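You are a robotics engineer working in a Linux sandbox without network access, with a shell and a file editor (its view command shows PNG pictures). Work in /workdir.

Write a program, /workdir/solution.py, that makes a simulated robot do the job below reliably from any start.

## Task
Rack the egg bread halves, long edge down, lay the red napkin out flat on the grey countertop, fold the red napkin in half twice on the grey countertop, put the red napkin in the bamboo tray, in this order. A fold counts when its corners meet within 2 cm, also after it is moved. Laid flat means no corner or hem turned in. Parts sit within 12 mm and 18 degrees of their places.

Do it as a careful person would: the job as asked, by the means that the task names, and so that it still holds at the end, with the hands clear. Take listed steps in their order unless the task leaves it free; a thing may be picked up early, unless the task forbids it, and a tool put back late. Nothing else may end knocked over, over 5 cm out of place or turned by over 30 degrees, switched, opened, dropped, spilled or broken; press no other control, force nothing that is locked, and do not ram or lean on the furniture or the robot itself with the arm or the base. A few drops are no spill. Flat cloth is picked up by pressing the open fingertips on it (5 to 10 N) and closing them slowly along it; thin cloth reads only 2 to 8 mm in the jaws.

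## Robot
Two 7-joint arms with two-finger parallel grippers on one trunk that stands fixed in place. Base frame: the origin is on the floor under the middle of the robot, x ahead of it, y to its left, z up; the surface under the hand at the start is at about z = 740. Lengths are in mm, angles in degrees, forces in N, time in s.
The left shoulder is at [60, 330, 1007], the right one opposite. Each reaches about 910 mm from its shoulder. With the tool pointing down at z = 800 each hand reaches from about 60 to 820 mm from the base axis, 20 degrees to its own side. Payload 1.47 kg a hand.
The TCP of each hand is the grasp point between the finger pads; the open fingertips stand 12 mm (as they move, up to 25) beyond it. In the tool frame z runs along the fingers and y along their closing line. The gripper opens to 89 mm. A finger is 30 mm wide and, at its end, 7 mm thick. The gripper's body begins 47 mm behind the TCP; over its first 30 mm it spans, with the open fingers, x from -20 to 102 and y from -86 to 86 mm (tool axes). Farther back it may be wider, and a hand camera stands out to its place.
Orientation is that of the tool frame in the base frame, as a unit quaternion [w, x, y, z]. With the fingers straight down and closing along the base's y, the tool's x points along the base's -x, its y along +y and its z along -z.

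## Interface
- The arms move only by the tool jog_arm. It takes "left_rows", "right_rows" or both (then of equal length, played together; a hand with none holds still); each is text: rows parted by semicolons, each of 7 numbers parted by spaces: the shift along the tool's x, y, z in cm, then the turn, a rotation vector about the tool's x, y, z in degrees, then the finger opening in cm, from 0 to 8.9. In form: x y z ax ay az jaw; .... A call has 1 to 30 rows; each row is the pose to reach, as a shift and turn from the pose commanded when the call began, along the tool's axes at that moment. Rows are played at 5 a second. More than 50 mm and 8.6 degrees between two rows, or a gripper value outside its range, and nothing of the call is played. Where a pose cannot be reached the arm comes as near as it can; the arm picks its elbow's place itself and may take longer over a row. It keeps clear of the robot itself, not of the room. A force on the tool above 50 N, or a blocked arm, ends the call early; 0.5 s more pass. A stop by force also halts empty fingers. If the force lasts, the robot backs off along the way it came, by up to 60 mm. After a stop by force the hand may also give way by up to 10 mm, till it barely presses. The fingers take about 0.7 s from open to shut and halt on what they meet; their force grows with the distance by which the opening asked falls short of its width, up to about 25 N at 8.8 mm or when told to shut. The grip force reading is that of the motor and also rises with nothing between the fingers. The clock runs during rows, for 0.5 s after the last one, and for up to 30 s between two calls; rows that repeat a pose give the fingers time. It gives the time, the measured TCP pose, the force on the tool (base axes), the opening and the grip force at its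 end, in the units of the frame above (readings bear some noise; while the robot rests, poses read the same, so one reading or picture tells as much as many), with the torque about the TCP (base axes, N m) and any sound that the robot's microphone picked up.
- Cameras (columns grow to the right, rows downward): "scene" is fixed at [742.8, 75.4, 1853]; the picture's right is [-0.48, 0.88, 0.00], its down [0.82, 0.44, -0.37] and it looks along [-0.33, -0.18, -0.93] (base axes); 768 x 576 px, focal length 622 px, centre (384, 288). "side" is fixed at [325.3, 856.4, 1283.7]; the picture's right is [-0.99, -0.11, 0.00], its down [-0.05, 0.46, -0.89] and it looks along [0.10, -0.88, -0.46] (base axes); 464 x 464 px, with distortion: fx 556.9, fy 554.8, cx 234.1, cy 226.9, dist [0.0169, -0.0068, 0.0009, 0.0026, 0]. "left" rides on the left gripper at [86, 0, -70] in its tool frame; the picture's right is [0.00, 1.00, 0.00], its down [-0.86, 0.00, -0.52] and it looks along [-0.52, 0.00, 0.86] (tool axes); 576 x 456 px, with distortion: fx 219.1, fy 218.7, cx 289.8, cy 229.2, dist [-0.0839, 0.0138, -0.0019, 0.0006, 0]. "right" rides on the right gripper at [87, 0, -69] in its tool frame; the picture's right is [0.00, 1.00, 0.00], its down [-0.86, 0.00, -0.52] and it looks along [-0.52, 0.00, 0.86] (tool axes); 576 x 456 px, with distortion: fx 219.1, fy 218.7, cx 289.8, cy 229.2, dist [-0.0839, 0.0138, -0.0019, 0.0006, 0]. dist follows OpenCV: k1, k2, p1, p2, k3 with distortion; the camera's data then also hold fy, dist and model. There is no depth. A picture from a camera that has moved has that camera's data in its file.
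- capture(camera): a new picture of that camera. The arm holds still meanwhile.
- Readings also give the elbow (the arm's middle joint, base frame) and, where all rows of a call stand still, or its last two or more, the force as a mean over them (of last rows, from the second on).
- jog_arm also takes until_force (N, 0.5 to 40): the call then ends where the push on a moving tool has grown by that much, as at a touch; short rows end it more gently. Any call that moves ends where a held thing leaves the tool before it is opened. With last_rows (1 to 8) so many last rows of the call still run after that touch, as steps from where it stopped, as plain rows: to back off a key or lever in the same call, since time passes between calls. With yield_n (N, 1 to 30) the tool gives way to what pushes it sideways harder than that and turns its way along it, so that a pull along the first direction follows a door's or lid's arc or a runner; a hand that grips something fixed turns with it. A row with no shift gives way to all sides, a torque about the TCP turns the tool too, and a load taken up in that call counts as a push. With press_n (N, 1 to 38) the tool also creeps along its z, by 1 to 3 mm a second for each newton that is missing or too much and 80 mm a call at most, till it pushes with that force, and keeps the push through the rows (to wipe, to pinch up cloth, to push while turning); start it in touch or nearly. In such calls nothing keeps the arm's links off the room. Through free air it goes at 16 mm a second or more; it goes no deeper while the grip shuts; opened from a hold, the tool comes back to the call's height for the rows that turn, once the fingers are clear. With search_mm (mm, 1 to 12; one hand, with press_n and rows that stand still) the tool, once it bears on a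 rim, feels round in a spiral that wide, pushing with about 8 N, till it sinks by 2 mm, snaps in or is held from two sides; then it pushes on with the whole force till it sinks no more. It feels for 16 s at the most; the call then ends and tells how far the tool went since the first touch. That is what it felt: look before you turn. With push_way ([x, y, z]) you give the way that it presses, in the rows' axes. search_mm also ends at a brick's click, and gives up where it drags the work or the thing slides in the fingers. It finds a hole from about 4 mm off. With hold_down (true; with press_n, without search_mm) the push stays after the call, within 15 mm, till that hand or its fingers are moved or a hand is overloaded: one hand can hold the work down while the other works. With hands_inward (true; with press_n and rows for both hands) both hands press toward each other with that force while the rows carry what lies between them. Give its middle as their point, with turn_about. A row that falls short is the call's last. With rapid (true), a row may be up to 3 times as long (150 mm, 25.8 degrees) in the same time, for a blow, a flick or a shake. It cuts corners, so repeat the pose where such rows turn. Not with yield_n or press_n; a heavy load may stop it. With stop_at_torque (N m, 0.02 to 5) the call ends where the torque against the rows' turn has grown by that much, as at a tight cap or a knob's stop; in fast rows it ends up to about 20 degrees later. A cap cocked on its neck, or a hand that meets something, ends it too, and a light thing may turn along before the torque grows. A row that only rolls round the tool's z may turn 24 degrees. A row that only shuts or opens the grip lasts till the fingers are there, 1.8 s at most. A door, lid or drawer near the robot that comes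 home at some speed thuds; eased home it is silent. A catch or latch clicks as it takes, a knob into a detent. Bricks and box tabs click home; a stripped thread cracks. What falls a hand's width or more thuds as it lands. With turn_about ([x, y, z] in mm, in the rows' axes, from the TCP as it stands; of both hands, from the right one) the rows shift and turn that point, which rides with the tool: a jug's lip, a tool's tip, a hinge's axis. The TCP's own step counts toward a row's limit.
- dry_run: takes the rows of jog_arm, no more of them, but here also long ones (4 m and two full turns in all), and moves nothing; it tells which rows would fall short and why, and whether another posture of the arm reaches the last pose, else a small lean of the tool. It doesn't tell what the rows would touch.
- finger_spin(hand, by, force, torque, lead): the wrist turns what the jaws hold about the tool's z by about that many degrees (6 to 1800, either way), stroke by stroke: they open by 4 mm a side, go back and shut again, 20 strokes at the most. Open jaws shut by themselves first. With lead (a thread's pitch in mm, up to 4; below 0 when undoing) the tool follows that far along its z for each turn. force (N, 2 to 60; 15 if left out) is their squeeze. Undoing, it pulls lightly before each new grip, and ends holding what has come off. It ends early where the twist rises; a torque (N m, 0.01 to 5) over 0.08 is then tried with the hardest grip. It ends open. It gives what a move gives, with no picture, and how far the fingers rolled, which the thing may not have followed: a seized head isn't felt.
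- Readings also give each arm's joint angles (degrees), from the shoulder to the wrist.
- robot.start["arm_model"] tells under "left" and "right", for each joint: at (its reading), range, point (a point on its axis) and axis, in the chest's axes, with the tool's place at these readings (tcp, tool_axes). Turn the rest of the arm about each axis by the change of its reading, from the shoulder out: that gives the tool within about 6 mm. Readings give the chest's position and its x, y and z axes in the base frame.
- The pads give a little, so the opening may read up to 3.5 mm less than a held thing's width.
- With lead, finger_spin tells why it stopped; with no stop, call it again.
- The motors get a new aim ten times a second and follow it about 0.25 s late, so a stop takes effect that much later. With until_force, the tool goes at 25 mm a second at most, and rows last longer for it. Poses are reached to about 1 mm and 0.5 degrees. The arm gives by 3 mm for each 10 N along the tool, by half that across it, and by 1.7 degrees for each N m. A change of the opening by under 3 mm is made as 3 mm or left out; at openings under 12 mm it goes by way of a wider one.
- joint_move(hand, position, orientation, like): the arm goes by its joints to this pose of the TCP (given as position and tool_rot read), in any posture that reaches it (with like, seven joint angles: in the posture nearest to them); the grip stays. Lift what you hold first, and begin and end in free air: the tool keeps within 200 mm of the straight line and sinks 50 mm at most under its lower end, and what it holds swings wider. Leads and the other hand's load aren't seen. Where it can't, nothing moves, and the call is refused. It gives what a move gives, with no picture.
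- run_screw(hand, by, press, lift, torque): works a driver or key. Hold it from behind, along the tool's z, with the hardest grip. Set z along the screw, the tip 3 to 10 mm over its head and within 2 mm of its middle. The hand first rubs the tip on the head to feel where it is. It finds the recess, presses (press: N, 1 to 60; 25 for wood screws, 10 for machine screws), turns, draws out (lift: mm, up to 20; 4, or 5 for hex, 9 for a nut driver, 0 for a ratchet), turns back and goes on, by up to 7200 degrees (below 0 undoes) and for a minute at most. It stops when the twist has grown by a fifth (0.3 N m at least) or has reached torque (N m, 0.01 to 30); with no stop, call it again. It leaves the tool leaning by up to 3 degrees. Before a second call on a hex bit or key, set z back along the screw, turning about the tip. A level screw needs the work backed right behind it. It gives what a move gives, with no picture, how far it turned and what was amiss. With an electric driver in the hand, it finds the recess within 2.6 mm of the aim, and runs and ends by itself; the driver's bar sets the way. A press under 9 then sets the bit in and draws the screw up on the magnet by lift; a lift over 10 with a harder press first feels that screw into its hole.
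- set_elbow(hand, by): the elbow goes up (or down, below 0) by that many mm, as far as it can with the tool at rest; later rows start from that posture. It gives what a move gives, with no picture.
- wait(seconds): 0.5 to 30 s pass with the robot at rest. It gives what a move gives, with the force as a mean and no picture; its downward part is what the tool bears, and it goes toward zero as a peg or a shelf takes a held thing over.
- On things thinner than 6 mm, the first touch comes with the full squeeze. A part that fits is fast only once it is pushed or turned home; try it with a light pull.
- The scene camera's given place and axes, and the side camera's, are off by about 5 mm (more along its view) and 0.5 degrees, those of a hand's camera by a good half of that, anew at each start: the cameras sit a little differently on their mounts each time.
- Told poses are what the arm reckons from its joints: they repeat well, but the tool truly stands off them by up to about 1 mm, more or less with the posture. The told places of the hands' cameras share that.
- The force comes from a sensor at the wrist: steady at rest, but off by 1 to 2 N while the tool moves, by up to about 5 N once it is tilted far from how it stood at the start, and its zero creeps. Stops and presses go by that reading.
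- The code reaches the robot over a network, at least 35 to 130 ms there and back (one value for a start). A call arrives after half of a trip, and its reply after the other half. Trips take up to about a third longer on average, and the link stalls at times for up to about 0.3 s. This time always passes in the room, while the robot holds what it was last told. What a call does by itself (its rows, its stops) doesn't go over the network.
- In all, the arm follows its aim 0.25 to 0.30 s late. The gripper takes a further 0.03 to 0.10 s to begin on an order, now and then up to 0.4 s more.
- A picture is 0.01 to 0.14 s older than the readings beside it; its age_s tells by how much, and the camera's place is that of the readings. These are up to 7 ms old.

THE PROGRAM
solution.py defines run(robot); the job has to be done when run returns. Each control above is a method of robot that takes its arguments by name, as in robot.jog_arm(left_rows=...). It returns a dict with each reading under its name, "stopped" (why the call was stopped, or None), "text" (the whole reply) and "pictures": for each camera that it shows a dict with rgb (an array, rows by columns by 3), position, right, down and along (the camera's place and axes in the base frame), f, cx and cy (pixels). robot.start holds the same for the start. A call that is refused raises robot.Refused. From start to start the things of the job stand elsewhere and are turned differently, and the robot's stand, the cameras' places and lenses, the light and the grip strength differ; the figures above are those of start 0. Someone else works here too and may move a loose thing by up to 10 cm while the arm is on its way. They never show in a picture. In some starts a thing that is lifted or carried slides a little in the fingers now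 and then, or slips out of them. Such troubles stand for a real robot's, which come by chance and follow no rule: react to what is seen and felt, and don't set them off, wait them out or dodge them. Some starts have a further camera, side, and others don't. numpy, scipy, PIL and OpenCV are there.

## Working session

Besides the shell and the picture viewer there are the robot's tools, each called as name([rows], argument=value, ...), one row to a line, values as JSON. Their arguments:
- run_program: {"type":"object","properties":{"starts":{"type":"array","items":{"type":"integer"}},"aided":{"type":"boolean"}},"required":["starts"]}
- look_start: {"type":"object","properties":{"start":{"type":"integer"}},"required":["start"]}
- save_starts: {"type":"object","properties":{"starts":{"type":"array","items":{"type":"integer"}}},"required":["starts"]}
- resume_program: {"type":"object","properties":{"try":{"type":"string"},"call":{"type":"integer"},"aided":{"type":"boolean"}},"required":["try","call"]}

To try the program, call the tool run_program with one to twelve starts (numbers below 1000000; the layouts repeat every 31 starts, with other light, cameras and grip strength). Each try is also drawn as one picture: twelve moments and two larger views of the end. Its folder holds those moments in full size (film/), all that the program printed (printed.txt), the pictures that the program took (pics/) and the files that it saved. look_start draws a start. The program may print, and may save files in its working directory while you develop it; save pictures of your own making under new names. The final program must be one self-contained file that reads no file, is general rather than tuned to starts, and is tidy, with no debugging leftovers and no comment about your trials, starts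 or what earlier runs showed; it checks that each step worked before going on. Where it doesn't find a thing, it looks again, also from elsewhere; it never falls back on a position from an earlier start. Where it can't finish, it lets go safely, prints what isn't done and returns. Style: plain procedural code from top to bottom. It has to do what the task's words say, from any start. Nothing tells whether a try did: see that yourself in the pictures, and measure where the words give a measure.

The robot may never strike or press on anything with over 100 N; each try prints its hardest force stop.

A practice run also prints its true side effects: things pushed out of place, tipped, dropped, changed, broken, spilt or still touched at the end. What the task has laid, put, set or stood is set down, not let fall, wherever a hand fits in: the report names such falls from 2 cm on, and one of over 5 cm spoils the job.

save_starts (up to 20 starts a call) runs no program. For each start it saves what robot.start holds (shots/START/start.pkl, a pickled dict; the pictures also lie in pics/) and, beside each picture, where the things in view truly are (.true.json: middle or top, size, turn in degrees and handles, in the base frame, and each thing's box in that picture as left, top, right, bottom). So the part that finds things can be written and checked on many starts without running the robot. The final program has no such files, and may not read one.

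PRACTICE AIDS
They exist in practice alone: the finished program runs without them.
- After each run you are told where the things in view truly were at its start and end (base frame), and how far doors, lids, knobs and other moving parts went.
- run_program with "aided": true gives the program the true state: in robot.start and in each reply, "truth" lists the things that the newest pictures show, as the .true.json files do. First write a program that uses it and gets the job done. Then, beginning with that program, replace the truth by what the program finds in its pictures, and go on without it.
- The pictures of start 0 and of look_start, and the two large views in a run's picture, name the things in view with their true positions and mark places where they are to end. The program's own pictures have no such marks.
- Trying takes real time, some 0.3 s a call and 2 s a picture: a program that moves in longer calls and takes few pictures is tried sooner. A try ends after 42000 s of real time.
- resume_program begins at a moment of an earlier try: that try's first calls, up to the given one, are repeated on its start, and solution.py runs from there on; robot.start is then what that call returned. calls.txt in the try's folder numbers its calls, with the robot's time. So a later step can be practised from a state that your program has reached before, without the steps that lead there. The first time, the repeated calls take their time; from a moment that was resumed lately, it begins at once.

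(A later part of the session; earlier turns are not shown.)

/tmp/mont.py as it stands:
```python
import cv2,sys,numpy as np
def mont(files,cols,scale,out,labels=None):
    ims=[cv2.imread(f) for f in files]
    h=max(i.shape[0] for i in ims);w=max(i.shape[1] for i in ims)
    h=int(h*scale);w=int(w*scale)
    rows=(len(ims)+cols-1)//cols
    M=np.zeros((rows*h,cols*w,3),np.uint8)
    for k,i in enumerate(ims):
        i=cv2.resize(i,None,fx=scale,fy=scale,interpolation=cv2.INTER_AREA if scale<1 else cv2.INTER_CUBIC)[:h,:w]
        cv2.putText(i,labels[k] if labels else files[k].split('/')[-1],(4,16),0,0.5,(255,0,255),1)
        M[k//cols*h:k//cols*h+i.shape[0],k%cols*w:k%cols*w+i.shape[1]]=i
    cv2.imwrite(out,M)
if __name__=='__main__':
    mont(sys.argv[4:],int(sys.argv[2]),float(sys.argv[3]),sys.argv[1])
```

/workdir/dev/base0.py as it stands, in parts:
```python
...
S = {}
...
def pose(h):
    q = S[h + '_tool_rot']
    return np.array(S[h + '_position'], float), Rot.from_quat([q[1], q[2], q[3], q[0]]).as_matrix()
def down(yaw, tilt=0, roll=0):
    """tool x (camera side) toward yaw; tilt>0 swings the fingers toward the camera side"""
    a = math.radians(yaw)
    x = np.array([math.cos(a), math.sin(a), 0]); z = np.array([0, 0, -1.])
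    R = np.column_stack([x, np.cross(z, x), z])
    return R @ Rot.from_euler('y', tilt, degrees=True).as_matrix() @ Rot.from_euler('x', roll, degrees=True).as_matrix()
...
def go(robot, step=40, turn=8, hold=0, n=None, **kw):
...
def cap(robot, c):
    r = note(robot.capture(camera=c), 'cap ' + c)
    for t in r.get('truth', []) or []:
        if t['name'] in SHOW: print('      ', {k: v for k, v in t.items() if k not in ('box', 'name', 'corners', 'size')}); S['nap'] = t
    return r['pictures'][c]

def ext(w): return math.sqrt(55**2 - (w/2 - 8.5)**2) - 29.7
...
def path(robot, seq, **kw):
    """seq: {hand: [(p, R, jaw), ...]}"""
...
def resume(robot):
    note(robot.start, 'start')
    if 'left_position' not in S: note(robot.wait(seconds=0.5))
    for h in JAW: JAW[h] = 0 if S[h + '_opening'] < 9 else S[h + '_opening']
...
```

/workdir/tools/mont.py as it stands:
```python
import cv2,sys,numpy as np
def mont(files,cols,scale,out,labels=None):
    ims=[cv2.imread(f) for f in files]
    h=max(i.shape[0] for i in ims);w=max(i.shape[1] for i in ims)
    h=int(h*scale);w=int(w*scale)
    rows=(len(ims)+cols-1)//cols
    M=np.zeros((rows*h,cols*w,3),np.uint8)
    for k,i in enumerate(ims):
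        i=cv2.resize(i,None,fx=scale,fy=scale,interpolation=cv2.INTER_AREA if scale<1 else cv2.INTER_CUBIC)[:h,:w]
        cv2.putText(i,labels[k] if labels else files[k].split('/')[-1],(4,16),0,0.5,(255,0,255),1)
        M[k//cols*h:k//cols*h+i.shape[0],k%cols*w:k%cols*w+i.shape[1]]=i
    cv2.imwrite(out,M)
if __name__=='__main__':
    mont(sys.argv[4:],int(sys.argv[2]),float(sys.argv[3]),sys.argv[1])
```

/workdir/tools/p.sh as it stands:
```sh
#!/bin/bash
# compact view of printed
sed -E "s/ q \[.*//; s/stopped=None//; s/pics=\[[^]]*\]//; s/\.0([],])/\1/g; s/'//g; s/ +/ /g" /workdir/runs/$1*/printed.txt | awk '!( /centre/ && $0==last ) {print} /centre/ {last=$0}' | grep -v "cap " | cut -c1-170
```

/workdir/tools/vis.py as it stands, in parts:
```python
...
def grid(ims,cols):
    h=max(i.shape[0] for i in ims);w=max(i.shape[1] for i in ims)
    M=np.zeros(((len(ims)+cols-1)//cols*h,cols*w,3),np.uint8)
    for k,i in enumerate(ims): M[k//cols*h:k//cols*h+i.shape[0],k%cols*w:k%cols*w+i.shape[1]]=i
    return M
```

resume_program(try="009_start0", call=49, aided=true)

```text
start 0: the program ran to its end; ended at 95 s after 14 calls; force stops 0; side effects: napkin is still touched; picture: runs/010_start0/film.png
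truly, at the start (base frame, mm): toast rack middle [685.0, -398.0, 761.0], turned -78.0 degrees; egg bread half middle [324.0, -199.0, 748.0], turned 51.0 degrees; egg bread half middle [438.0, -300.0, 748.0], turned 13.0 degrees; egg bread half middle [690.0, -153.0, 748.0], turned -110.0 degrees; egg bread half middle [582.0, -242.0, 748.0], turned -88.0 degrees; red napkin middle [486.0, -54.0, 755.0], its own corners [[443.0, -83.0, 741.0], [381.0, -41.0, 755.0], [501.0, 114.0, 741.0], [588.0, -142.0, 741.0]], 37% lying open; grey countertop top [548.0, 153.0, 740.0], turned 90.0 degrees; napkin tray top [336.0, -463.0, 745.0], turned -91.0 degrees; bamboo tray middle [336.0, -463.0, 755.0], turned -91.0 degrees
truly, at the end (base frame, mm): toast rack middle [685.0, -398.0, 761.0], turned -78.0 degrees; egg bread half middle [324.0, -199.0, 748.0], turned 51.0 degrees; egg bread half middle [438.0, -300.0, 748.0], turned 13.0 degrees; egg bread half middle [690.0, -153.0, 748.0], turned -110.0 degrees; egg bread half middle [582.0, -242.0, 748.0], turned -88.0 degrees; red napkin middle [494.0, 102.0, 762.0], its own corners [[573.0, -42.0, 741.0], [573.0, 235.0, 741.0], [596.0, 180.0, 741.0], [596.0, 55.0, 742.0]], 43% lying open; grey countertop top [548.0, 153.0, 740.0], turned 90.0 degrees; napkin tray top [336.0, -463.0, 745.0], turned -91.0 degrees
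6, -1.4, 9.4] jaw 71.6 3.1 q [61.9, 51.5, -27.4, 81.5, 26.3, 52.9, 27.5]
[  321.3s real, sim 87.4] jog ['right'] 4 stopped=None pics=[]
     right [539.5, 99.1, 766.6] err [1.1 1.  7.2] F [-0.6, 0.1, 9.7] jaw 12.8 22.6 q [61.8, 50.6, -27.4, 81.7, 26.2, 53.0, 27.3]
  PINCH {'right': 12.8}
[  324.3s real, sim None] cap right stopped=None pics=['right']
       {'centre': [486.0, 101.0, 742.0], 'top_z': 762.0, 'own_corners': [[575.0, -34.0, 741.0], [571.0, 236.0, 741.0], [575.0, 235.0, 749.0], [575.0, -26.0, 744.0]], 'lies_open': 0.45}
[  340.3s real, sim 89.2] jog ['right'] 1 stopped=None pics=[]
     right [539.5, 99.1, 766.6] err [0. 0. 0.] F [-0.5, 0.1, 9.7] jaw 12.8 22.6 q [61.8, 50.6, -27.4, 81.7, 26.2, 53.0, 27.3]
[  355.3s real, sim 90.3] jog ['right'] 2 stopped=None pics=[]
     right [536.6, 96.7, 774.2] err [-2.9 -2.4 -7.4] F [-0.3, 0.1, -0.6] jaw 12.8 22.4 q [62.0, 49.5, -27.6, 82.2, 25.5, 54.1, 27.6]
[  358.2s real, sim None] cap right stopped=None pics=['right']
       {'centre': [485.0, 98.0, 743.0], 'top_z': 766.0, 'own_corners': [[573.0, -41.0, 741.0], [572.0, 235.0, 741.0], [576.0, 233.0, 748.0], [574.0, -33.0, 743.0]], 'lies_open': 0.47}
[  370.4s real, sim 91.5] jog ['right'] 2 stopped=None pics=[]
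     right [537.0, 96.6, 794.6] err [ 0.4 -0.1  0.4] F [-0.3, 0.1, -0.5] jaw 12.8 22.6 q [62.2, 47.7, -28.1, 81.9, 24.6, 56.2, 28.1]
[  372.7s real, sim None] cap right stopped=None pics=['right']
       {'centre': [486.0, 100.0, 745.0], 'top_z': 787.0, 'own_corners': [[573.0, -41.0, 741.0], [572.0, 235.0, 741.0], [576.0, 233.0, 748.0], [578.0, -26.0, 743.0]], 'lies_open': 0.46}
[  385.0s real, sim 93.0] jog ['right'] 3 stopped=None pics=[]
     right [537.4, 96.9, 823.9] err [ 0.4  0.3 -0.7] F [0.0, 0.1, -0.7] jaw 12.8 22.3 q [62.2, 45.5, -28.7, 80.3, 23.1, 60.0, 29.0]
[  388.4s real, sim None] cap right stopped=None pics=['right']
       {'centre': [489.0, 100.0, 751.0], 'top_z': 816.0, 'own_corners': [[573.0, -41.0, 741.0], [573.0, 235.0, 741.0], [584.0, 218.0, 748.0], [590.0, -4.0, 742.0]], 'lies_open': 0.45}
[  405.3s real, sim 94.8] jog ['right'] 4 stopped=None pics=[]
     right [537.5, 97.1, 864.5] err [0.1 0.2 0.6] F [-0.4, 0.1, -0.4] jaw 12.8 22.6 q [62.2, 42.5, -29.3, 78.3, 21.4, 64.6, 30.0]
[  407.8s real, sim None] cap right stopped=None pics=['right']
       {'centre': [494.0, 102.0, 762.0], 'top_z': 857.0, 'own_corners': [[573.0, -42.0, 741.0], [573.0, 235.0, 741.0], [596.0, 180.0, 741.0], [596.0, 55.0, 742.0]], 'lies_open': 0.43}
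```

```bash
cd /workdir; python3 - <<'E'
import sys; sys.path.insert(0,'/workdir/tools')
from vis import *
fs=sorted(glob.glob('/workdir/runs/010_start0/pics/*right.png'))[-5:]+['/workdir/runs/009_start0/pics/070_right.png']
ims=[cv2.resize(cv2.imread(f)[130:380,140:440],None,fx=1.8,fy=1.8,interpolation=cv2.INTER_CUBIC) for f in fs]
cv2.imwrite('/workdir/view/a.png',grid(ims,3))
E
```

```text
(no output)
```

View /workdir/view/a.png

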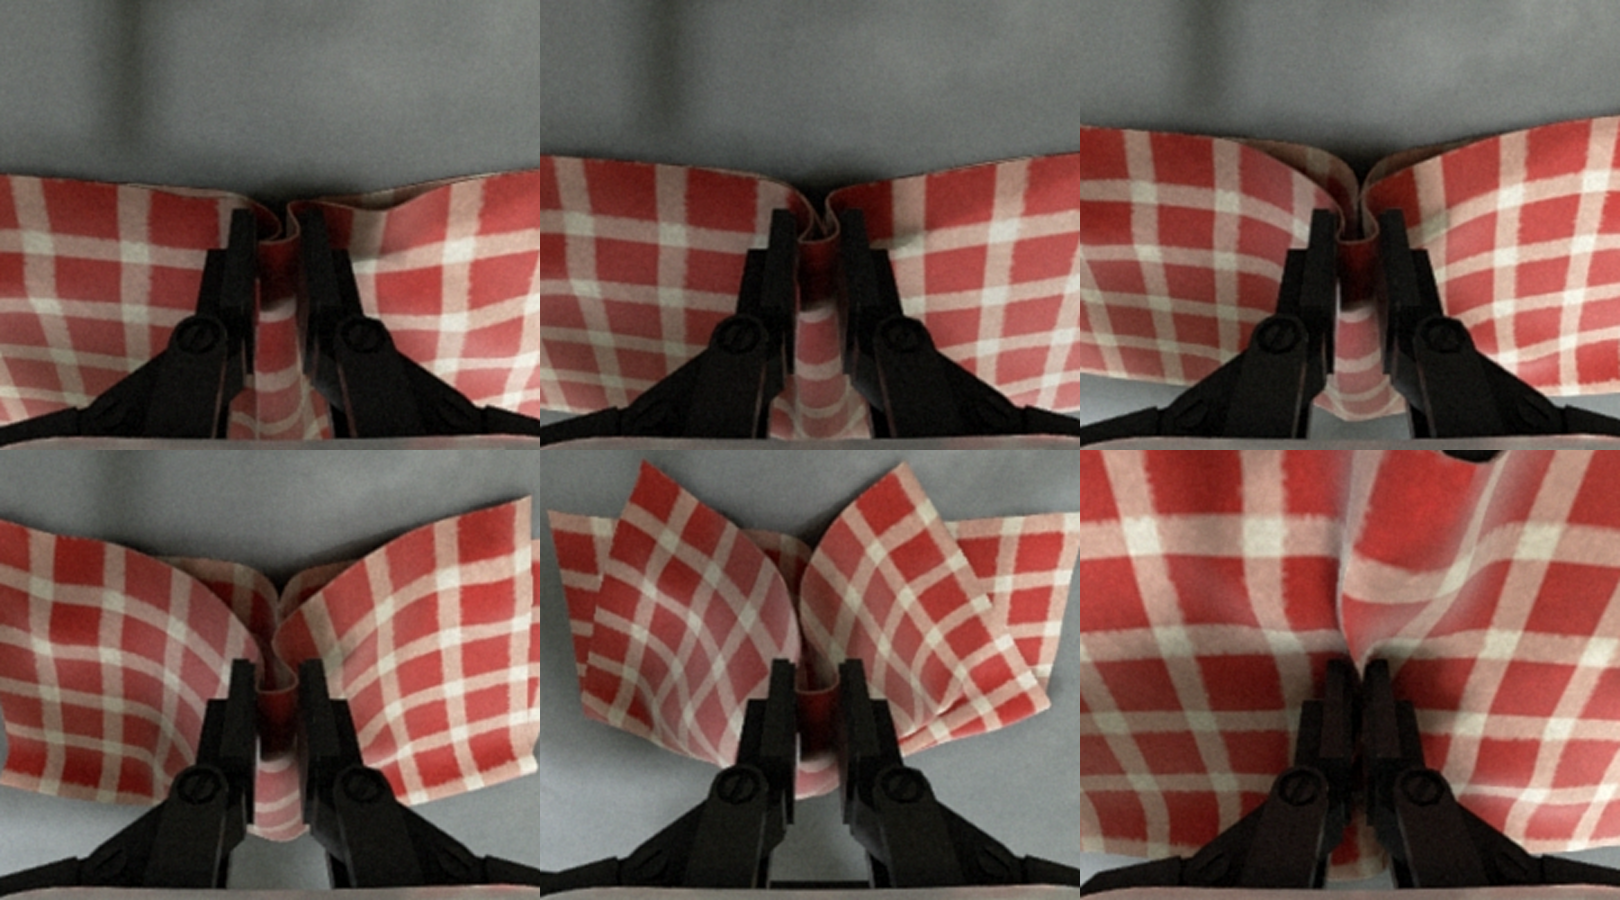

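```bash
cd /workdir; tools/p.sh 010 | head -9; cat > dev/e6.py <<'E'
def run(robot):
    resume(robot)
    A = np.array([536, 98]); w = 46
    go(robot, right=([*A, 850], down(0), w))
    go(robot, right=([*A, 740 + ext(w) + 4], down(0), w))
    go(robot, right=(None, None, w), hold=2, press_n=7)
    p, R = pose('right')
    js = list(np.linspace(w, 0, 11)[1:]) + [0, 0, 0]
    path(robot, {'right': [(p + [0.3 * (k % 2), 0, 0], R, j) for k, j in enumerate(js)]}, press_n=7)
    cap(robot, 'right')
    go(robot, right=(None, None, 0), hold=2)
    for dz in (15, 20, 30, 40):
        go(robot, right=(pose('right')[0] + [0, 0, dz], None), step=10)
        cap(robot, 'right')
E
cat dev/base0.py dev/e6.py > solution.py; cat > tools/z.py <<'E'
import sys; sys.path.insert(0,'/workdir/tools')
from vis import *
fs=[f for f in sorted(glob.glob(f'/workdir/runs/{sys.argv[1]}*/pics/{sys.argv[2]}.png')) if '/000_' not in f]
sc=float(sys.argv[4]) if len(sys.argv)>4 else 1.3
ims=[cv2.resize(cv2.imread(f)[130:380,140:440],None,fx=sc,fy=sc,interpolation=cv2.INTER_CUBIC) for f in fs]
for i,f in zip(ims,fs): cv2.putText(i,f.split('/')[-1][:-4],(4,16),0,0.5,(255,0,255),1)
cv2.imwrite('/workdir/view/a.png',grid(ims,int(sys.argv[3])))
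E
```

```text
[ 255.2s real, sim 79.6] start 
[ 259.1s real, sim 80.9] jog [right] 3 
 right [536.1, 99, 851] err [0.1 1. 1. ] F [0.2, 0.4, -0.1] jaw 70.4 0.0
[ 265.4s real, sim 82.2] jog [right] 3 
 right [537.2, 97.3, 761.8] err [ 1.2 -0.7 0.3] F [0, 0, -0.4] jaw 70.4 0.0
[ 277.3s real, sim 83.7] jog [right] 1 
 right [538.4, 98.1, 759.4] err [ 1.2 0.8 -2.4] F [-1.6, -1.4, 9.4] jaw 71.6 3.1
[ 321.3s real, sim 87.4] jog [right] 4 
 right [539.5, 99.1, 766.6] err [1.1 1. 7.2] F [-0.6, 0.1, 9.7] jaw 12.8 22.6
```

resume_program(try="009_start0", call=49, aided=true)

```text
start 0: the program ran to its end; ended at 98 s after 14 calls; force stops 0; side effects: napkin is still touched; picture: runs/011_start0/film.png
truly, at the start (base frame, mm): toast rack middle [685.0, -398.0, 761.0], turned -78.0 degrees; egg bread half middle [324.0, -199.0, 748.0], turned 51.0 degrees; egg bread half middle [438.0, -300.0, 748.0], turned 13.0 degrees; egg bread half middle [690.0, -153.0, 748.0], turned -110.0 degrees; egg bread half middle [582.0, -242.0, 748.0], turned -88.0 degrees; red napkin middle [486.0, -54.0, 755.0], its own corners [[443.0, -83.0, 741.0], [381.0, -41.0, 755.0], [501.0, 114.0, 741.0], [588.0, -142.0, 741.0]], 37% lying open; grey countertop top [548.0, 153.0, 740.0], turned 90.0 degrees; napkin tray top [336.0, -463.0, 745.0], turned -91.0 degrees; bamboo tray middle [336.0, -463.0, 755.0], turned -91.0 degrees
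truly, at the end (base frame, mm): toast rack middle [685.0, -398.0, 761.0], turned -78.0 degrees; egg bread half middle [324.0, -199.0, 748.0], turned 51.0 degrees; egg bread half middle [438.0, -300.0, 748.0], turned 13.0 degrees; egg bread half middle [690.0, -153.0, 748.0], turned -110.0 degrees; egg bread half middle [582.0, -242.0, 748.0], turned -88.0 degrees; red napkin middle [496.0, 98.0, 761.0], its own corners [[573.0, -54.0, 741.0], [575.0, 245.0, 741.0], [597.0, 167.0, 741.0], [586.0, 27.0, 741.0]], 43% lying open; grey countertop top [548.0, 153.0, 740.0], turned 90.0 degrees; napkin tray top [336.0, -463.0, 745.0], turned -91.0 degrees
ne pics=[]
     right [537.3, 99.1, 764.6] err [ 1.3  1.5 -2.5] F [-0.9, -0.8, 6.4] jaw 46.4 1.3 q [61.9, 51.1, -27.5, 81.1, 26.2, 54.0, 27.7]
[   86.1s real, sim 89.7] path ['right'] 13 stopped=None pics=[]
     right [538.2, 99.8, 766.0] err [0.9 0.7 1.4] F [-0.5, 0.7, 7.0] jaw 2.0 24.6
[   89.4s real, sim None] cap right stopped=None pics=['right']
       {'centre': [490.0, 102.0, 743.0], 'top_z': 765.0, 'own_corners': [[576.0, -44.0, 741.0], [574.0, 245.0, 741.0], [578.0, 243.0, 748.0], [576.0, -38.0, 743.0]], 'lies_open': 0.46}
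[  106.7s real, sim 91.2] jog ['right'] 1 stopped=None pics=[]
     right [538.2, 99.8, 766.0] err [0. 0. 0.] F [-0.5, 0.8, 7.0] jaw 2.0 25.0 q [61.8, 50.9, -27.4, 81.2, 26.0, 53.6, 27.5]
[  132.4s real, sim 93.2] jog ['right'] 2 stopped=None pics=[]
     right [536.3, 97.6, 774.7] err [-1.9 -2.2 -6.3] F [-0.4, -0.1, -0.3] jaw 2.0 25.0 q [62.0, 49.8, -27.7, 81.5, 25.3, 54.8, 27.9]
[  135.3s real, sim None] cap right stopped=None pics=['right']
       {'centre': [488.0, 98.0, 743.0], 'top_z': 768.0, 'own_corners': [[574.0, -52.0, 741.0], [574.0, 245.0, 741.0], [578.0, 239.0, 748.0], [574.0, -45.0, 743.0]], 'lies_open': 0.48}
[  153.2s real, sim 94.7] jog ['right'] 2 stopped=None pics=[]
     right [536.8, 97.0, 794.3] err [ 0.5 -0.6 -0.4] F [-0.4, -0.1, -0.2] jaw 2.0 25.3 q [61.9, 48.2, -28.1, 80.7, 24.4, 57.5, 28.3]
[  156.9s real, sim None] cap right stopped=None pics=['right']
       {'centre': [489.0, 98.0, 745.0], 'top_z': 787.0, 'own_corners': [[574.0, -52.0, 741.0], [574.0, 245.0, 741.0], [580.0, 233.0, 748.0], [575.0, -40.0, 743.0]], 'lies_open': 0.47}
[  173.9s real, sim 96.2] jog ['right'] 3 stopped=None pics=[]
     right [536.4, 96.8, 824.5] err [-0.4 -0.2  0.2] F [-0.2, 0.0, -0.6] jaw 2.0 24.7 q [62.2, 45.5, -28.7, 80.0, 23.0, 60.5, 29.1]
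[  176.6s real, sim None] cap right stopped=None pics=['right']
       {'centre': [492.0, 97.0, 751.0], 'top_z': 816.0, 'own_corners': [[574.0, -53.0, 741.0], [575.0, 245.0, 741.0], [592.0, 209.0, 746.0], [579.0, -21.0, 745.0]], 'lies_open': 0.46}
[  192.6s real, sim 97.9] jog ['right'] 4 stopped=None pics=[]
     right [536.9, 96.7, 864.2] err [ 0.5 -0.1 -0.3] F [-0.1, 0.1, -0.5] jaw 2.0 25.1 q [62.1, 42.7, -29.3, 77.8, 21.3, 65.2, 30.1]
[  194.9s real, sim None] cap right stopped=None pics=['right']
       {'centre': [496.0, 98.0, 761.0], 'top_z': 855.0, 'own_corners': [[573.0, -54.0, 741.0], [575.0, 245.0, 741.0], [597.0, 167.0, 741.0], [586.0, 27.0, 741.0]], 'lies_open': 0.43}
```

```bash
cd /workdir; tools/p.sh 011 | head -14; python3 tools/z.py 011 '*right' 5
```

```text
[ 7.3s real, sim 79.6] start 
[ 12.0s real, sim 81.8] jog [right] 3 
 right [535.7, 98.8, 851.7] err [-0.3 0.8 1.7] F [0, 0, -0.3] jaw 46.4 0.0
[ 19.4s real, sim 83.2] jog [right] 3 
 right [536, 97.6, 767.1] err [ 0. -0.4 -0.3] F [0, 0, -0.4] jaw 46.4 0.1
[ 29.3s real, sim 84.5] jog [right] 1 
 right [537.3, 99.1, 764.6] err [ 1.3 1.5 -2.5] F [-0.9, -0.8, 6.4] jaw 46.4 1.3
[ 86.1s real, sim 89.7] path [right] 13 
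 right [538.2, 99.8, 766] err [0.9 0.7 1.4] F [-0.5, 0.7, 7] jaw 2.0 24.6
 {centre: [490, 102, 743], top_z: 765, own_corners: [[576, -44, 741], [574, 245, 741], [578, 243, 748], [576, -38, 743]], lies_open: 0.46}
[ 106.7s real, sim 91.2] jog [right] 1 
 right [538.2, 99.8, 766] err [0. 0. 0.] F [-0.5, 0.8, 7] jaw 2.0 25.0
[ 132.4s real, sim 93.2] jog [right] 2 
 right [536.3, 97.6, 774.7] err [-1.9 -2.2 -6.3] F [-0.4, -0.1, -0.3] jaw 2.0 25.0
```

View /workdir/view/a.png

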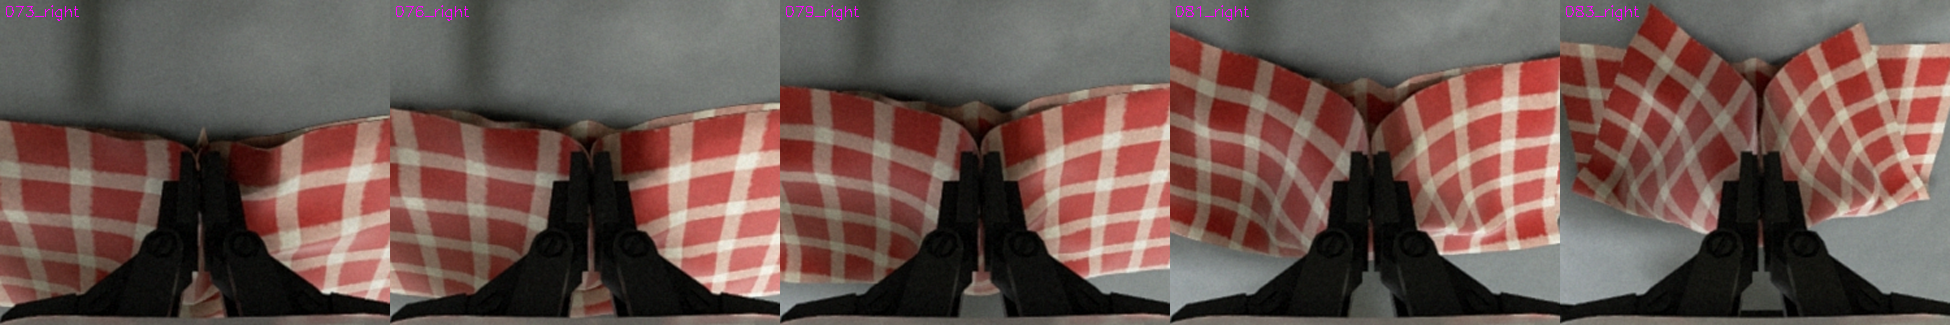

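```bash
cd /workdir; python3 - <<'E'
s=open('dev/base0.py').read()
s=s.replace("S = {}\n","S = {}\nimport builtins\nLOG = open('log.txt', 'a')\ndef print(*a, **k): builtins.print(*a, file=LOG, flush=True)\nsay = builtins.print\n")
s+='''
def close(robot, hs, w, f=7, n=10, tail=3, to=0):
    P = {h: pose(h) for h in hs}
    js = list(np.linspace(w, to, n + 1)[1:]) + [to] * tail
    path(robot, {h: [(P[h][0] + P[h][1][:, 0] * 0.3 * (k % 2), P[h][1], j) for k, j in enumerate(js)] for h in hs}, **({'press_n': f} if f else {}))
def nap(): return np.array(S['nap']['own_corners']).astype(int).tolist()
'''
open('dev/base0.py','w').write(s)
E
sed -i 's#printed.txt#log.txt#' tools/p.sh
cat > dev/e6.py <<'E'
def run(robot):
    resume(robot)
    for A, w, f in (([505, 98], 84, 8), ([505, 98], 56, 5), ([505, 190], 56, 14)):
        go(robot, right=([*A, 800], down(0), w), step=50)
        go(robot, right=([*A, 740 + ext(w) + 3], down(0), w))
        go(robot, right=(None, None, w), hold=2, press_n=f)
        close(robot, ['right'], w, f)
        a = S['right_opening'], S['right_grasp_force']
        cap(robot, 'right')
        go(robot, right=(pose('right')[0] + [0, 0, 50], None), step=15)
        cap(robot, 'right')
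        say(A, w, f, a, S['right_opening'], nap())
        go(robot, right=([*A, 766], None), step=20)
        go(robot, right=(None, None, w + 5), n=3, press_n=3)
E
cat dev/base0.py dev/e6.py > solution.py
```

```text
(no output)
```

resume_program(try="009_start0", call=49, aided=true)

```text
start 0: the program ran to its end; ended at 127 s after 27 calls; force stops 0; side effects: napkin is still touched; picture: runs/012_start0/film.png
truly, at the start (base frame, mm): toast rack middle [685.0, -398.0, 761.0], turned -78.0 degrees; egg bread half middle [324.0, -199.0, 748.0], turned 51.0 degrees; egg bread half middle [438.0, -300.0, 748.0], turned 13.0 degrees; egg bread half middle [690.0, -153.0, 748.0], turned -110.0 degrees; egg bread half middle [582.0, -242.0, 748.0], turned -88.0 degrees; red napkin middle [486.0, -54.0, 755.0], its own corners [[443.0, -83.0, 741.0], [381.0, -41.0, 755.0], [501.0, 114.0, 741.0], [588.0, -142.0, 741.0]], 37% lying open; grey countertop top [548.0, 153.0, 740.0], turned 90.0 degrees; napkin tray top [336.0, -463.0, 745.0], turned -91.0 degrees; bamboo tray middle [336.0, -463.0, 755.0], turned -91.0 degrees
truly, at the end (base frame, mm): toast rack middle [685.0, -398.0, 761.0], turned -78.0 degrees; egg bread half middle [324.0, -199.0, 748.0], turned 51.0 degrees; egg bread half middle [438.0, -300.0, 748.0], turned 13.0 degrees; egg bread half middle [690.0, -153.0, 748.0], turned -110.0 degrees; egg bread half middle [582.0, -242.0, 748.0], turned -88.0 degrees; red napkin middle [481.0, 146.0, 746.0], its own corners [[555.0, 2.0, 741.0], [558.0, 247.0, 741.0], [554.0, 296.0, 742.0], [554.0, 7.0, 745.0]], 42% lying open; grey countertop top [548.0, 153.0, 740.0], turned 90.0 degrees; napkin tray top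 [336.0, -463.0, 745.0], turned -91.0 degrees
[505, 98] 84 8 (9.2, 24.9) 8.8 [[564, -14, 741], [572, 214, 741], [575, 211, 748], [563, -9, 743]]
[505, 98] 56 5 (3.2, 24.9) 3.2 [[559, 5, 741], [573, 187, 741], [576, 184, 747], [557, 9, 744]]
[505, 190] 56 14 (6.0, 5.5) 2.8 [[562, 37, 741], [551, 250, 741], [555, 277, 742], [562, 42, 744]]
```

```bash
cd /workdir; ls runs/012*; tools/p.sh 012 | head -18; python3 tools/z.py 012 '*right' 6 1.05
```

```text
calls.txt
film
film.png
log.txt
pics
printed.txt
solution.py
[ 7.6s real, sim 79.6] start 
[ 12.1s real, sim 81.1] jog [right] 3 
 right [505.9, 97.8, 800.4] err [ 0.9 -0.2 0.4] F [-0.2, 0.2, -0.5] jaw 84.0 0.0
[ 17.5s real, sim 82.2] jog [right] 2 
 right [505, 97.8, 756.9] err [ 0. -0.2 -0. ] F [-0.2, -0.2, -0.4] jaw 84.0 0.0
[ 30.5s real, sim 83.5] jog [right] 1 
 right [505.8, 99.3, 754.5] err [ 0.8 1.5 -2.4] F [-1, -1.1, 7.7] jaw 85.6 3.3
[ 100.4s real, sim 88.8] path [right] 13 
 right [507.7, 98.7, 766.1] err [ 1.9 -0.6 11.6] F [-0.5, -1.1, 8.3] jaw 9.2 24.9
 {centre: [481, 103, 744], top_z: 774, own_corners: [[561, -27, 741], [567, 227, 741], [570, 224, 748], [561, -23, 744]], lies_open: 0.41}
[ 124.8s real, sim 90.5] jog [right] 4 
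 right [504.6, 97.8, 809.4] err [-3.1 -0.9 -6.7] F [-0.2, 0.2, -0.5] jaw 8.8 24.5
 {centre: [482, 103, 756], top_z: 815, own_corners: [[564, -14, 741], [572, 214, 741], [575, 211, 748], [563, -9, 743]], lies_open: 0.38}
[ 145.2s real, sim 92] jog [right] 3 
 right [505.7, 98.4, 767.2] err [0.7 0.4 1.2] F [-0.4, 0.5, 1.7] jaw 8.8 24.6
[ 163.2s real, sim 93.9] jog [right] 3 
 right [505.4, 97.8, 761.2] err [-0.3 -0.6 -6. ] F [-0.2, 0, -0.3] jaw 88.8 0.1
[ 165.9s real, sim 94.8] jog [right] 1 
```

View /workdir/view/a.png

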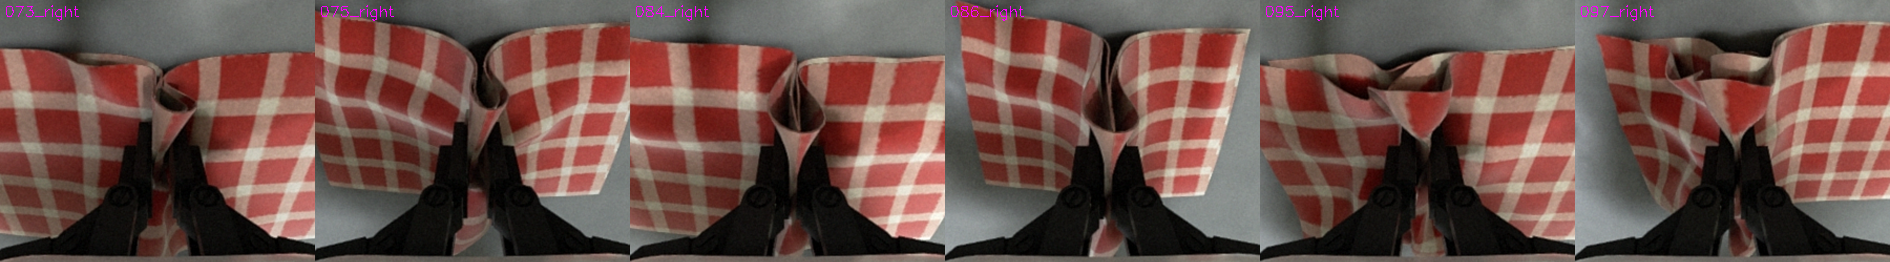

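```bash
cd /workdir; ls; ls dev tools runs; cat dev/base0.py; cat tools/vis.py; cat tools/m.sh tools/p.sh tools/z.py
```

```text
dev
pics
runs
shots
solution.py
start0
tools
view
dev:
base0.py
e1.py
e2.py
e3.py
e4.py
e5.py
e6.py

runs:
003_start25
004_start0
005_start0
006_start0
007_start0
008_start0
009_start0
010_start0
011_start0
012_start0

tools:
m.sh
mont.py
p.sh
vis.py
z.py
import time, math, pickle
import numpy as np, cv2
from scipy.spatial.transform import Rotation as Rot

S = {}
import builtins
LOG = open('log.txt', 'a')
def print(*a, **k): builtins.print(*a, file=LOG, flush=True)
say = builtins.print
SHOW = ['red napkin']
T0 = time.time()
def note(r, tag=''):
    for k, v in r.items():
        if k != 'pictures': S[k] = v
    print(f"[{time.time()-T0:7.1f}s real, sim {r.get('time')}] {tag} stopped={r.get('stopped')} pics={list(r.get('pictures',{}))}", flush=True)
    return r
def pose(h):
    q = S[h + '_tool_rot']
    return np.array(S[h + '_position'], float), Rot.from_quat([q[1], q[2], q[3], q[0]]).as_matrix()
def down(yaw, tilt=0, roll=0):
    """tool x (camera side) toward yaw; tilt>0 swings the fingers toward the camera side"""
    a = math.radians(yaw)
    x = np.array([math.cos(a), math.sin(a), 0]); z = np.array([0, 0, -1.])
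    R = np.column_stack([x, np.cross(z, x), z])
    return R @ Rot.from_euler('y', tilt, degrees=True).as_matrix() @ Rot.from_euler('x', roll, degrees=True).as_matrix()
def quat(R):
    q = Rot.from_matrix(R).as_quat(); return [float(q[3]), float(q[0]), float(q[1]), float(q[2])]
def rows(h, poses):
    p0, R0 = pose(h)
    out = []
    for p, R, j in poses:
        d = R0.T @ (np.asarray(p) - p0) / 10; w = Rot.from_matrix(R0.T @ R).as_rotvec(degrees=True)
        out.append(' '.join(f'{v:.3f}' for v in (*d, *w, j / 10)))
    return '; '.join(out)
JAW = {'left': 88., 'right': 88.}
def go(robot, step=40, turn=8, hold=0, n=None, **kw):
    tg = {h: kw.pop(h) for h in ('left', 'right') if h in kw}
    st = {h: pose(h) for h in tg}; N = 1; full = {}
    for h, t in tg.items():
        p = st[h][0] if t[0] is None else np.array(t[0], float); R = st[h][1] if t[1] is None else t[1]; j = JAW[h] if len(t) < 3 else t[2]
        w = Rot.from_matrix(st[h][1].T @ R).as_rotvec()
        full[h] = (p, w, j, JAW[h])
        N = max(N, math.ceil(np.linalg.norm(p - st[h][0]) / step), math.ceil(np.degrees(np.linalg.norm(w)) / turn))
    if n: N = max(N, n)
    seq = {h: [(st[h][0] + (p - st[h][0]) * k / N, st[h][1] @ Rot.from_rotvec(w * k / N).as_matrix(), j0 + (j - j0) * k / N) for k in list(range(1, N + 1)) + [N] * hold] for h, (p, w, j, j0) in full.items()}
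    for i in range(0, N + hold, 30):
        r = note(robot.jog_arm(**{h + '_rows': rows(h, s[i:i + 30]) for h, s in seq.items()}, **kw), f'jog {list(tg)} {N}')
        if r['stopped']: break
    for h in tg:
        JAW[h] = full[h][2]
        print('    ', h, S[h + '_position'], 'err', np.round(pose(h)[0] - full[h][0], 1), 'F', S[h + '_force'], 'jaw', S[h + '_opening'], S[h + '_grasp_force'], 'q', S[h + '_joint angles'])
    return r
def jm(robot, h, p, R, like=None):
    kw = {'like': like} if like is not None else {}
    r = note(robot.joint_move(hand=h, position=[float(v) for v in p], orientation=quat(R), **kw), 'jm ' + h)
    print('    ', h, S[h + '_position'], 'q', S[h + '_joint angles'])
    return r
def cap(robot, c):
    r = note(robot.capture(camera=c), 'cap ' + c)
    for t in r.get('truth', []) or []:
        if t['name'] in SHOW: print('      ', {k: v for k, v in t.items() if k not in ('box', 'name', 'corners', 'size')}); S['nap'] = t
    return r['pictures'][c]

def ext(w): return math.sqrt(55**2 - (w/2 - 8.5)**2) - 29.7
def pinch(robot, spots, w=40, f=7, n=4, z=740):
    """spots: {hand: (xy, yaw)}"""
    go(robot, **{h: ([*p, z + ext(w) + 3], down(a), w) for h, (p, a) in spots.items()}, step=30)
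    go(robot, **{h: (None, None, w) for h in spots}, hold=3, press_n=f)
    go(robot, **{h: (None, None, 0) for h in spots}, n=n, hold=0, press_n=f)
    print('  PINCH', {h: S[h + '_opening'] for h in spots})
def path(robot, seq, **kw):
    """seq: {hand: [(p, R, jaw), ...]}"""
    N = len(next(iter(seq.values())))
    for i in range(0, N, 30):
        r = note(robot.jog_arm(**{h + '_rows': rows(h, s[i:i + 30]) for h, s in seq.items()}, **kw), f'path {list(seq)} {N}')
        if r['stopped']: break
    for h in seq:
        JAW[h] = seq[h][-1][2]
        print('    ', h, S[h + '_position'], 'err', np.round(pose(h)[0] - seq[h][-1][0], 1), 'F', S[h + '_force'], 'jaw', S[h + '_opening'], S[h + '_grasp_force'])
def resume(robot):
    note(robot.start, 'start')
    if 'left_position' not in S: note(robot.wait(seconds=0.5))
    for h in JAW: JAW[h] = 0 if S[h + '_opening'] < 9 else S[h + '_opening']
def lean(R, d, t):
    """hand leads along horizontal direction d by t degrees"""
    return Rot.from_rotvec(np.cross([0, 0, 1], [d[0], d[1], 0]) * t, degrees=True).as_matrix() @ R

def close(robot, hs, w, f=7, n=10, tail=3, to=0):
    P = {h: pose(h) for h in hs}
    js = list(np.linspace(w, to, n + 1)[1:]) + [to] * tail
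    path(robot, {h: [(P[h][0] + P[h][1][:, 0] * 0.3 * (k % 2), P[h][1], j) for k, j in enumerate(js)] for h in hs}, **({'press_n': f} if f else {}))
def nap(): return np.array(S['nap']['own_corners']).astype(int).tolist()
import cv2, json, numpy as np, glob, os, sys
def load(png):
    d=json.load(open(png[:-4]+'.json'))
    for k in ('position','right','down','along'): d[k]=np.array(d[k],float)
    d['rgb']=cv2.imread(png)[:,:,::-1].copy()
    return d
def project(p,P):
    P=np.asarray(P,float)-p['position']
    z=P@p['along']; zz=np.maximum(z,1e-3); x=P@p['right']/zz; y=P@p['down']/zz
    r2=x*x+y*y
    if p.get('dist') is not None:
        k1,k2,p1,p2,k3=p['dist']; g=1+k1*r2+k2*r2*r2+k3*r2**3
        x,y=x*g+2*p1*x*y+p2*(r2+2*x*x), y*g+p1*(r2+2*y*y)+2*p2*x*y
    u=p['cx']+p['f']*x; v=p['cy']+p.get('fy',p['f'])*y
    bad=(z<1)|(r2>4)
    return np.stack([np.where(bad,-1e4,u),np.where(bad,-1e4,v)],-1)
def top(p,c,half=250,z=741,s=2):
    """image: up=+x, left=+y"""
    g=np.arange(-half,half,1/s)
    X,Y=np.meshgrid(c[0]-g,c[1]-g,indexing='ij')
    uv=project(p,np.stack([X,Y,np.full_like(X,z)],-1)).astype(np.float32)
    return cv2.remap(p['rgb'],uv[...,0],uv[...,1],cv2.INTER_CUBIC)
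def topgrid(p,c,half=250,z=741,s=2,pts=()):
    im=top(p,c,half,z,s)[:,:,::-1].copy()
    for v in range(-1500,1500,50):
        r=int((half+c[0]-v)*s); q=int((half+c[1]-v)*s)
        if 0<r<im.shape[0]: cv2.line(im,(0,r),(8,r),(255,255,0),1); cv2.putText(im,str(v),(10,r+4),0,0.4,(255,255,0),1)
        if 0<q<im.shape[1]: cv2.line(im,(q,im.shape[0]-8),(q,im.shape[0]),(255,255,0),1); cv2.putText(im,str(v),(q-14,im.shape[0]-10),0,0.4,(255,255,0),1)
    for k,P in enumerate(pts):
        a=(int((half+c[1]-P[1])*s),int((half+c[0]-P[0])*s)); cv2.circle(im,a,4,(0,255,0),1); cv2.putText(im,str(k),(a[0]+5,a[1]-5),0,0.5,(0,255,0),1)
    return im
def grid(ims,cols):
    h=max(i.shape[0] for i in ims);w=max(i.shape[1] for i in ims)
    M=np.zeros(((len(ims)+cols-1)//cols*h,cols*w,3),np.uint8)
    for k,i in enumerate(ims): M[k//cols*h:k//cols*h+i.shape[0],k%cols*w:k%cols*w+i.shape[1]]=i
    return M
#!/bin/bash
# m.sh run cols scale [glob]
cd /workdir/runs/$1*/pics; python3 /workdir/tools/mont.py /workdir/view/a.png $2 $3 $(ls ${4:-*.png} | grep png | grep -v ^000)
#!/bin/bash
# compact view of printed
sed -E "s/ q \[.*//; s/stopped=None//; s/pics=\[[^]]*\]//; s/\.0([],])/\1/g; s/'//g; s/ +/ /g" /workdir/runs/$1*/log.txt | awk '!( /centre/ && $0==last ) {print} /centre/ {last=$0}' | grep -v "cap " | cut -c1-170
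import sys; sys.path.insert(0,'/workdir/tools')
from vis import *
fs=[f for f in sorted(glob.glob(f'/workdir/runs/{sys.argv[1]}*/pics/{sys.argv[2]}.png')) if '/000_' not in f]
sc=float(sys.argv[4]) if len(sys.argv)>4 else 1.3
ims=[cv2.resize(cv2.imread(f)[130:380,140:440],None,fx=sc,fy=sc,interpolation=cv2.INTER_CUBIC) for f in fs]
for i,f in zip(ims,fs): cv2.putText(i,f.split('/')[-1][:-4],(4,16),0,0.5,(255,0,255),1)
cv2.imwrite('/workdir/view/a.png',grid(ims,int(sys.argv[3])))
```

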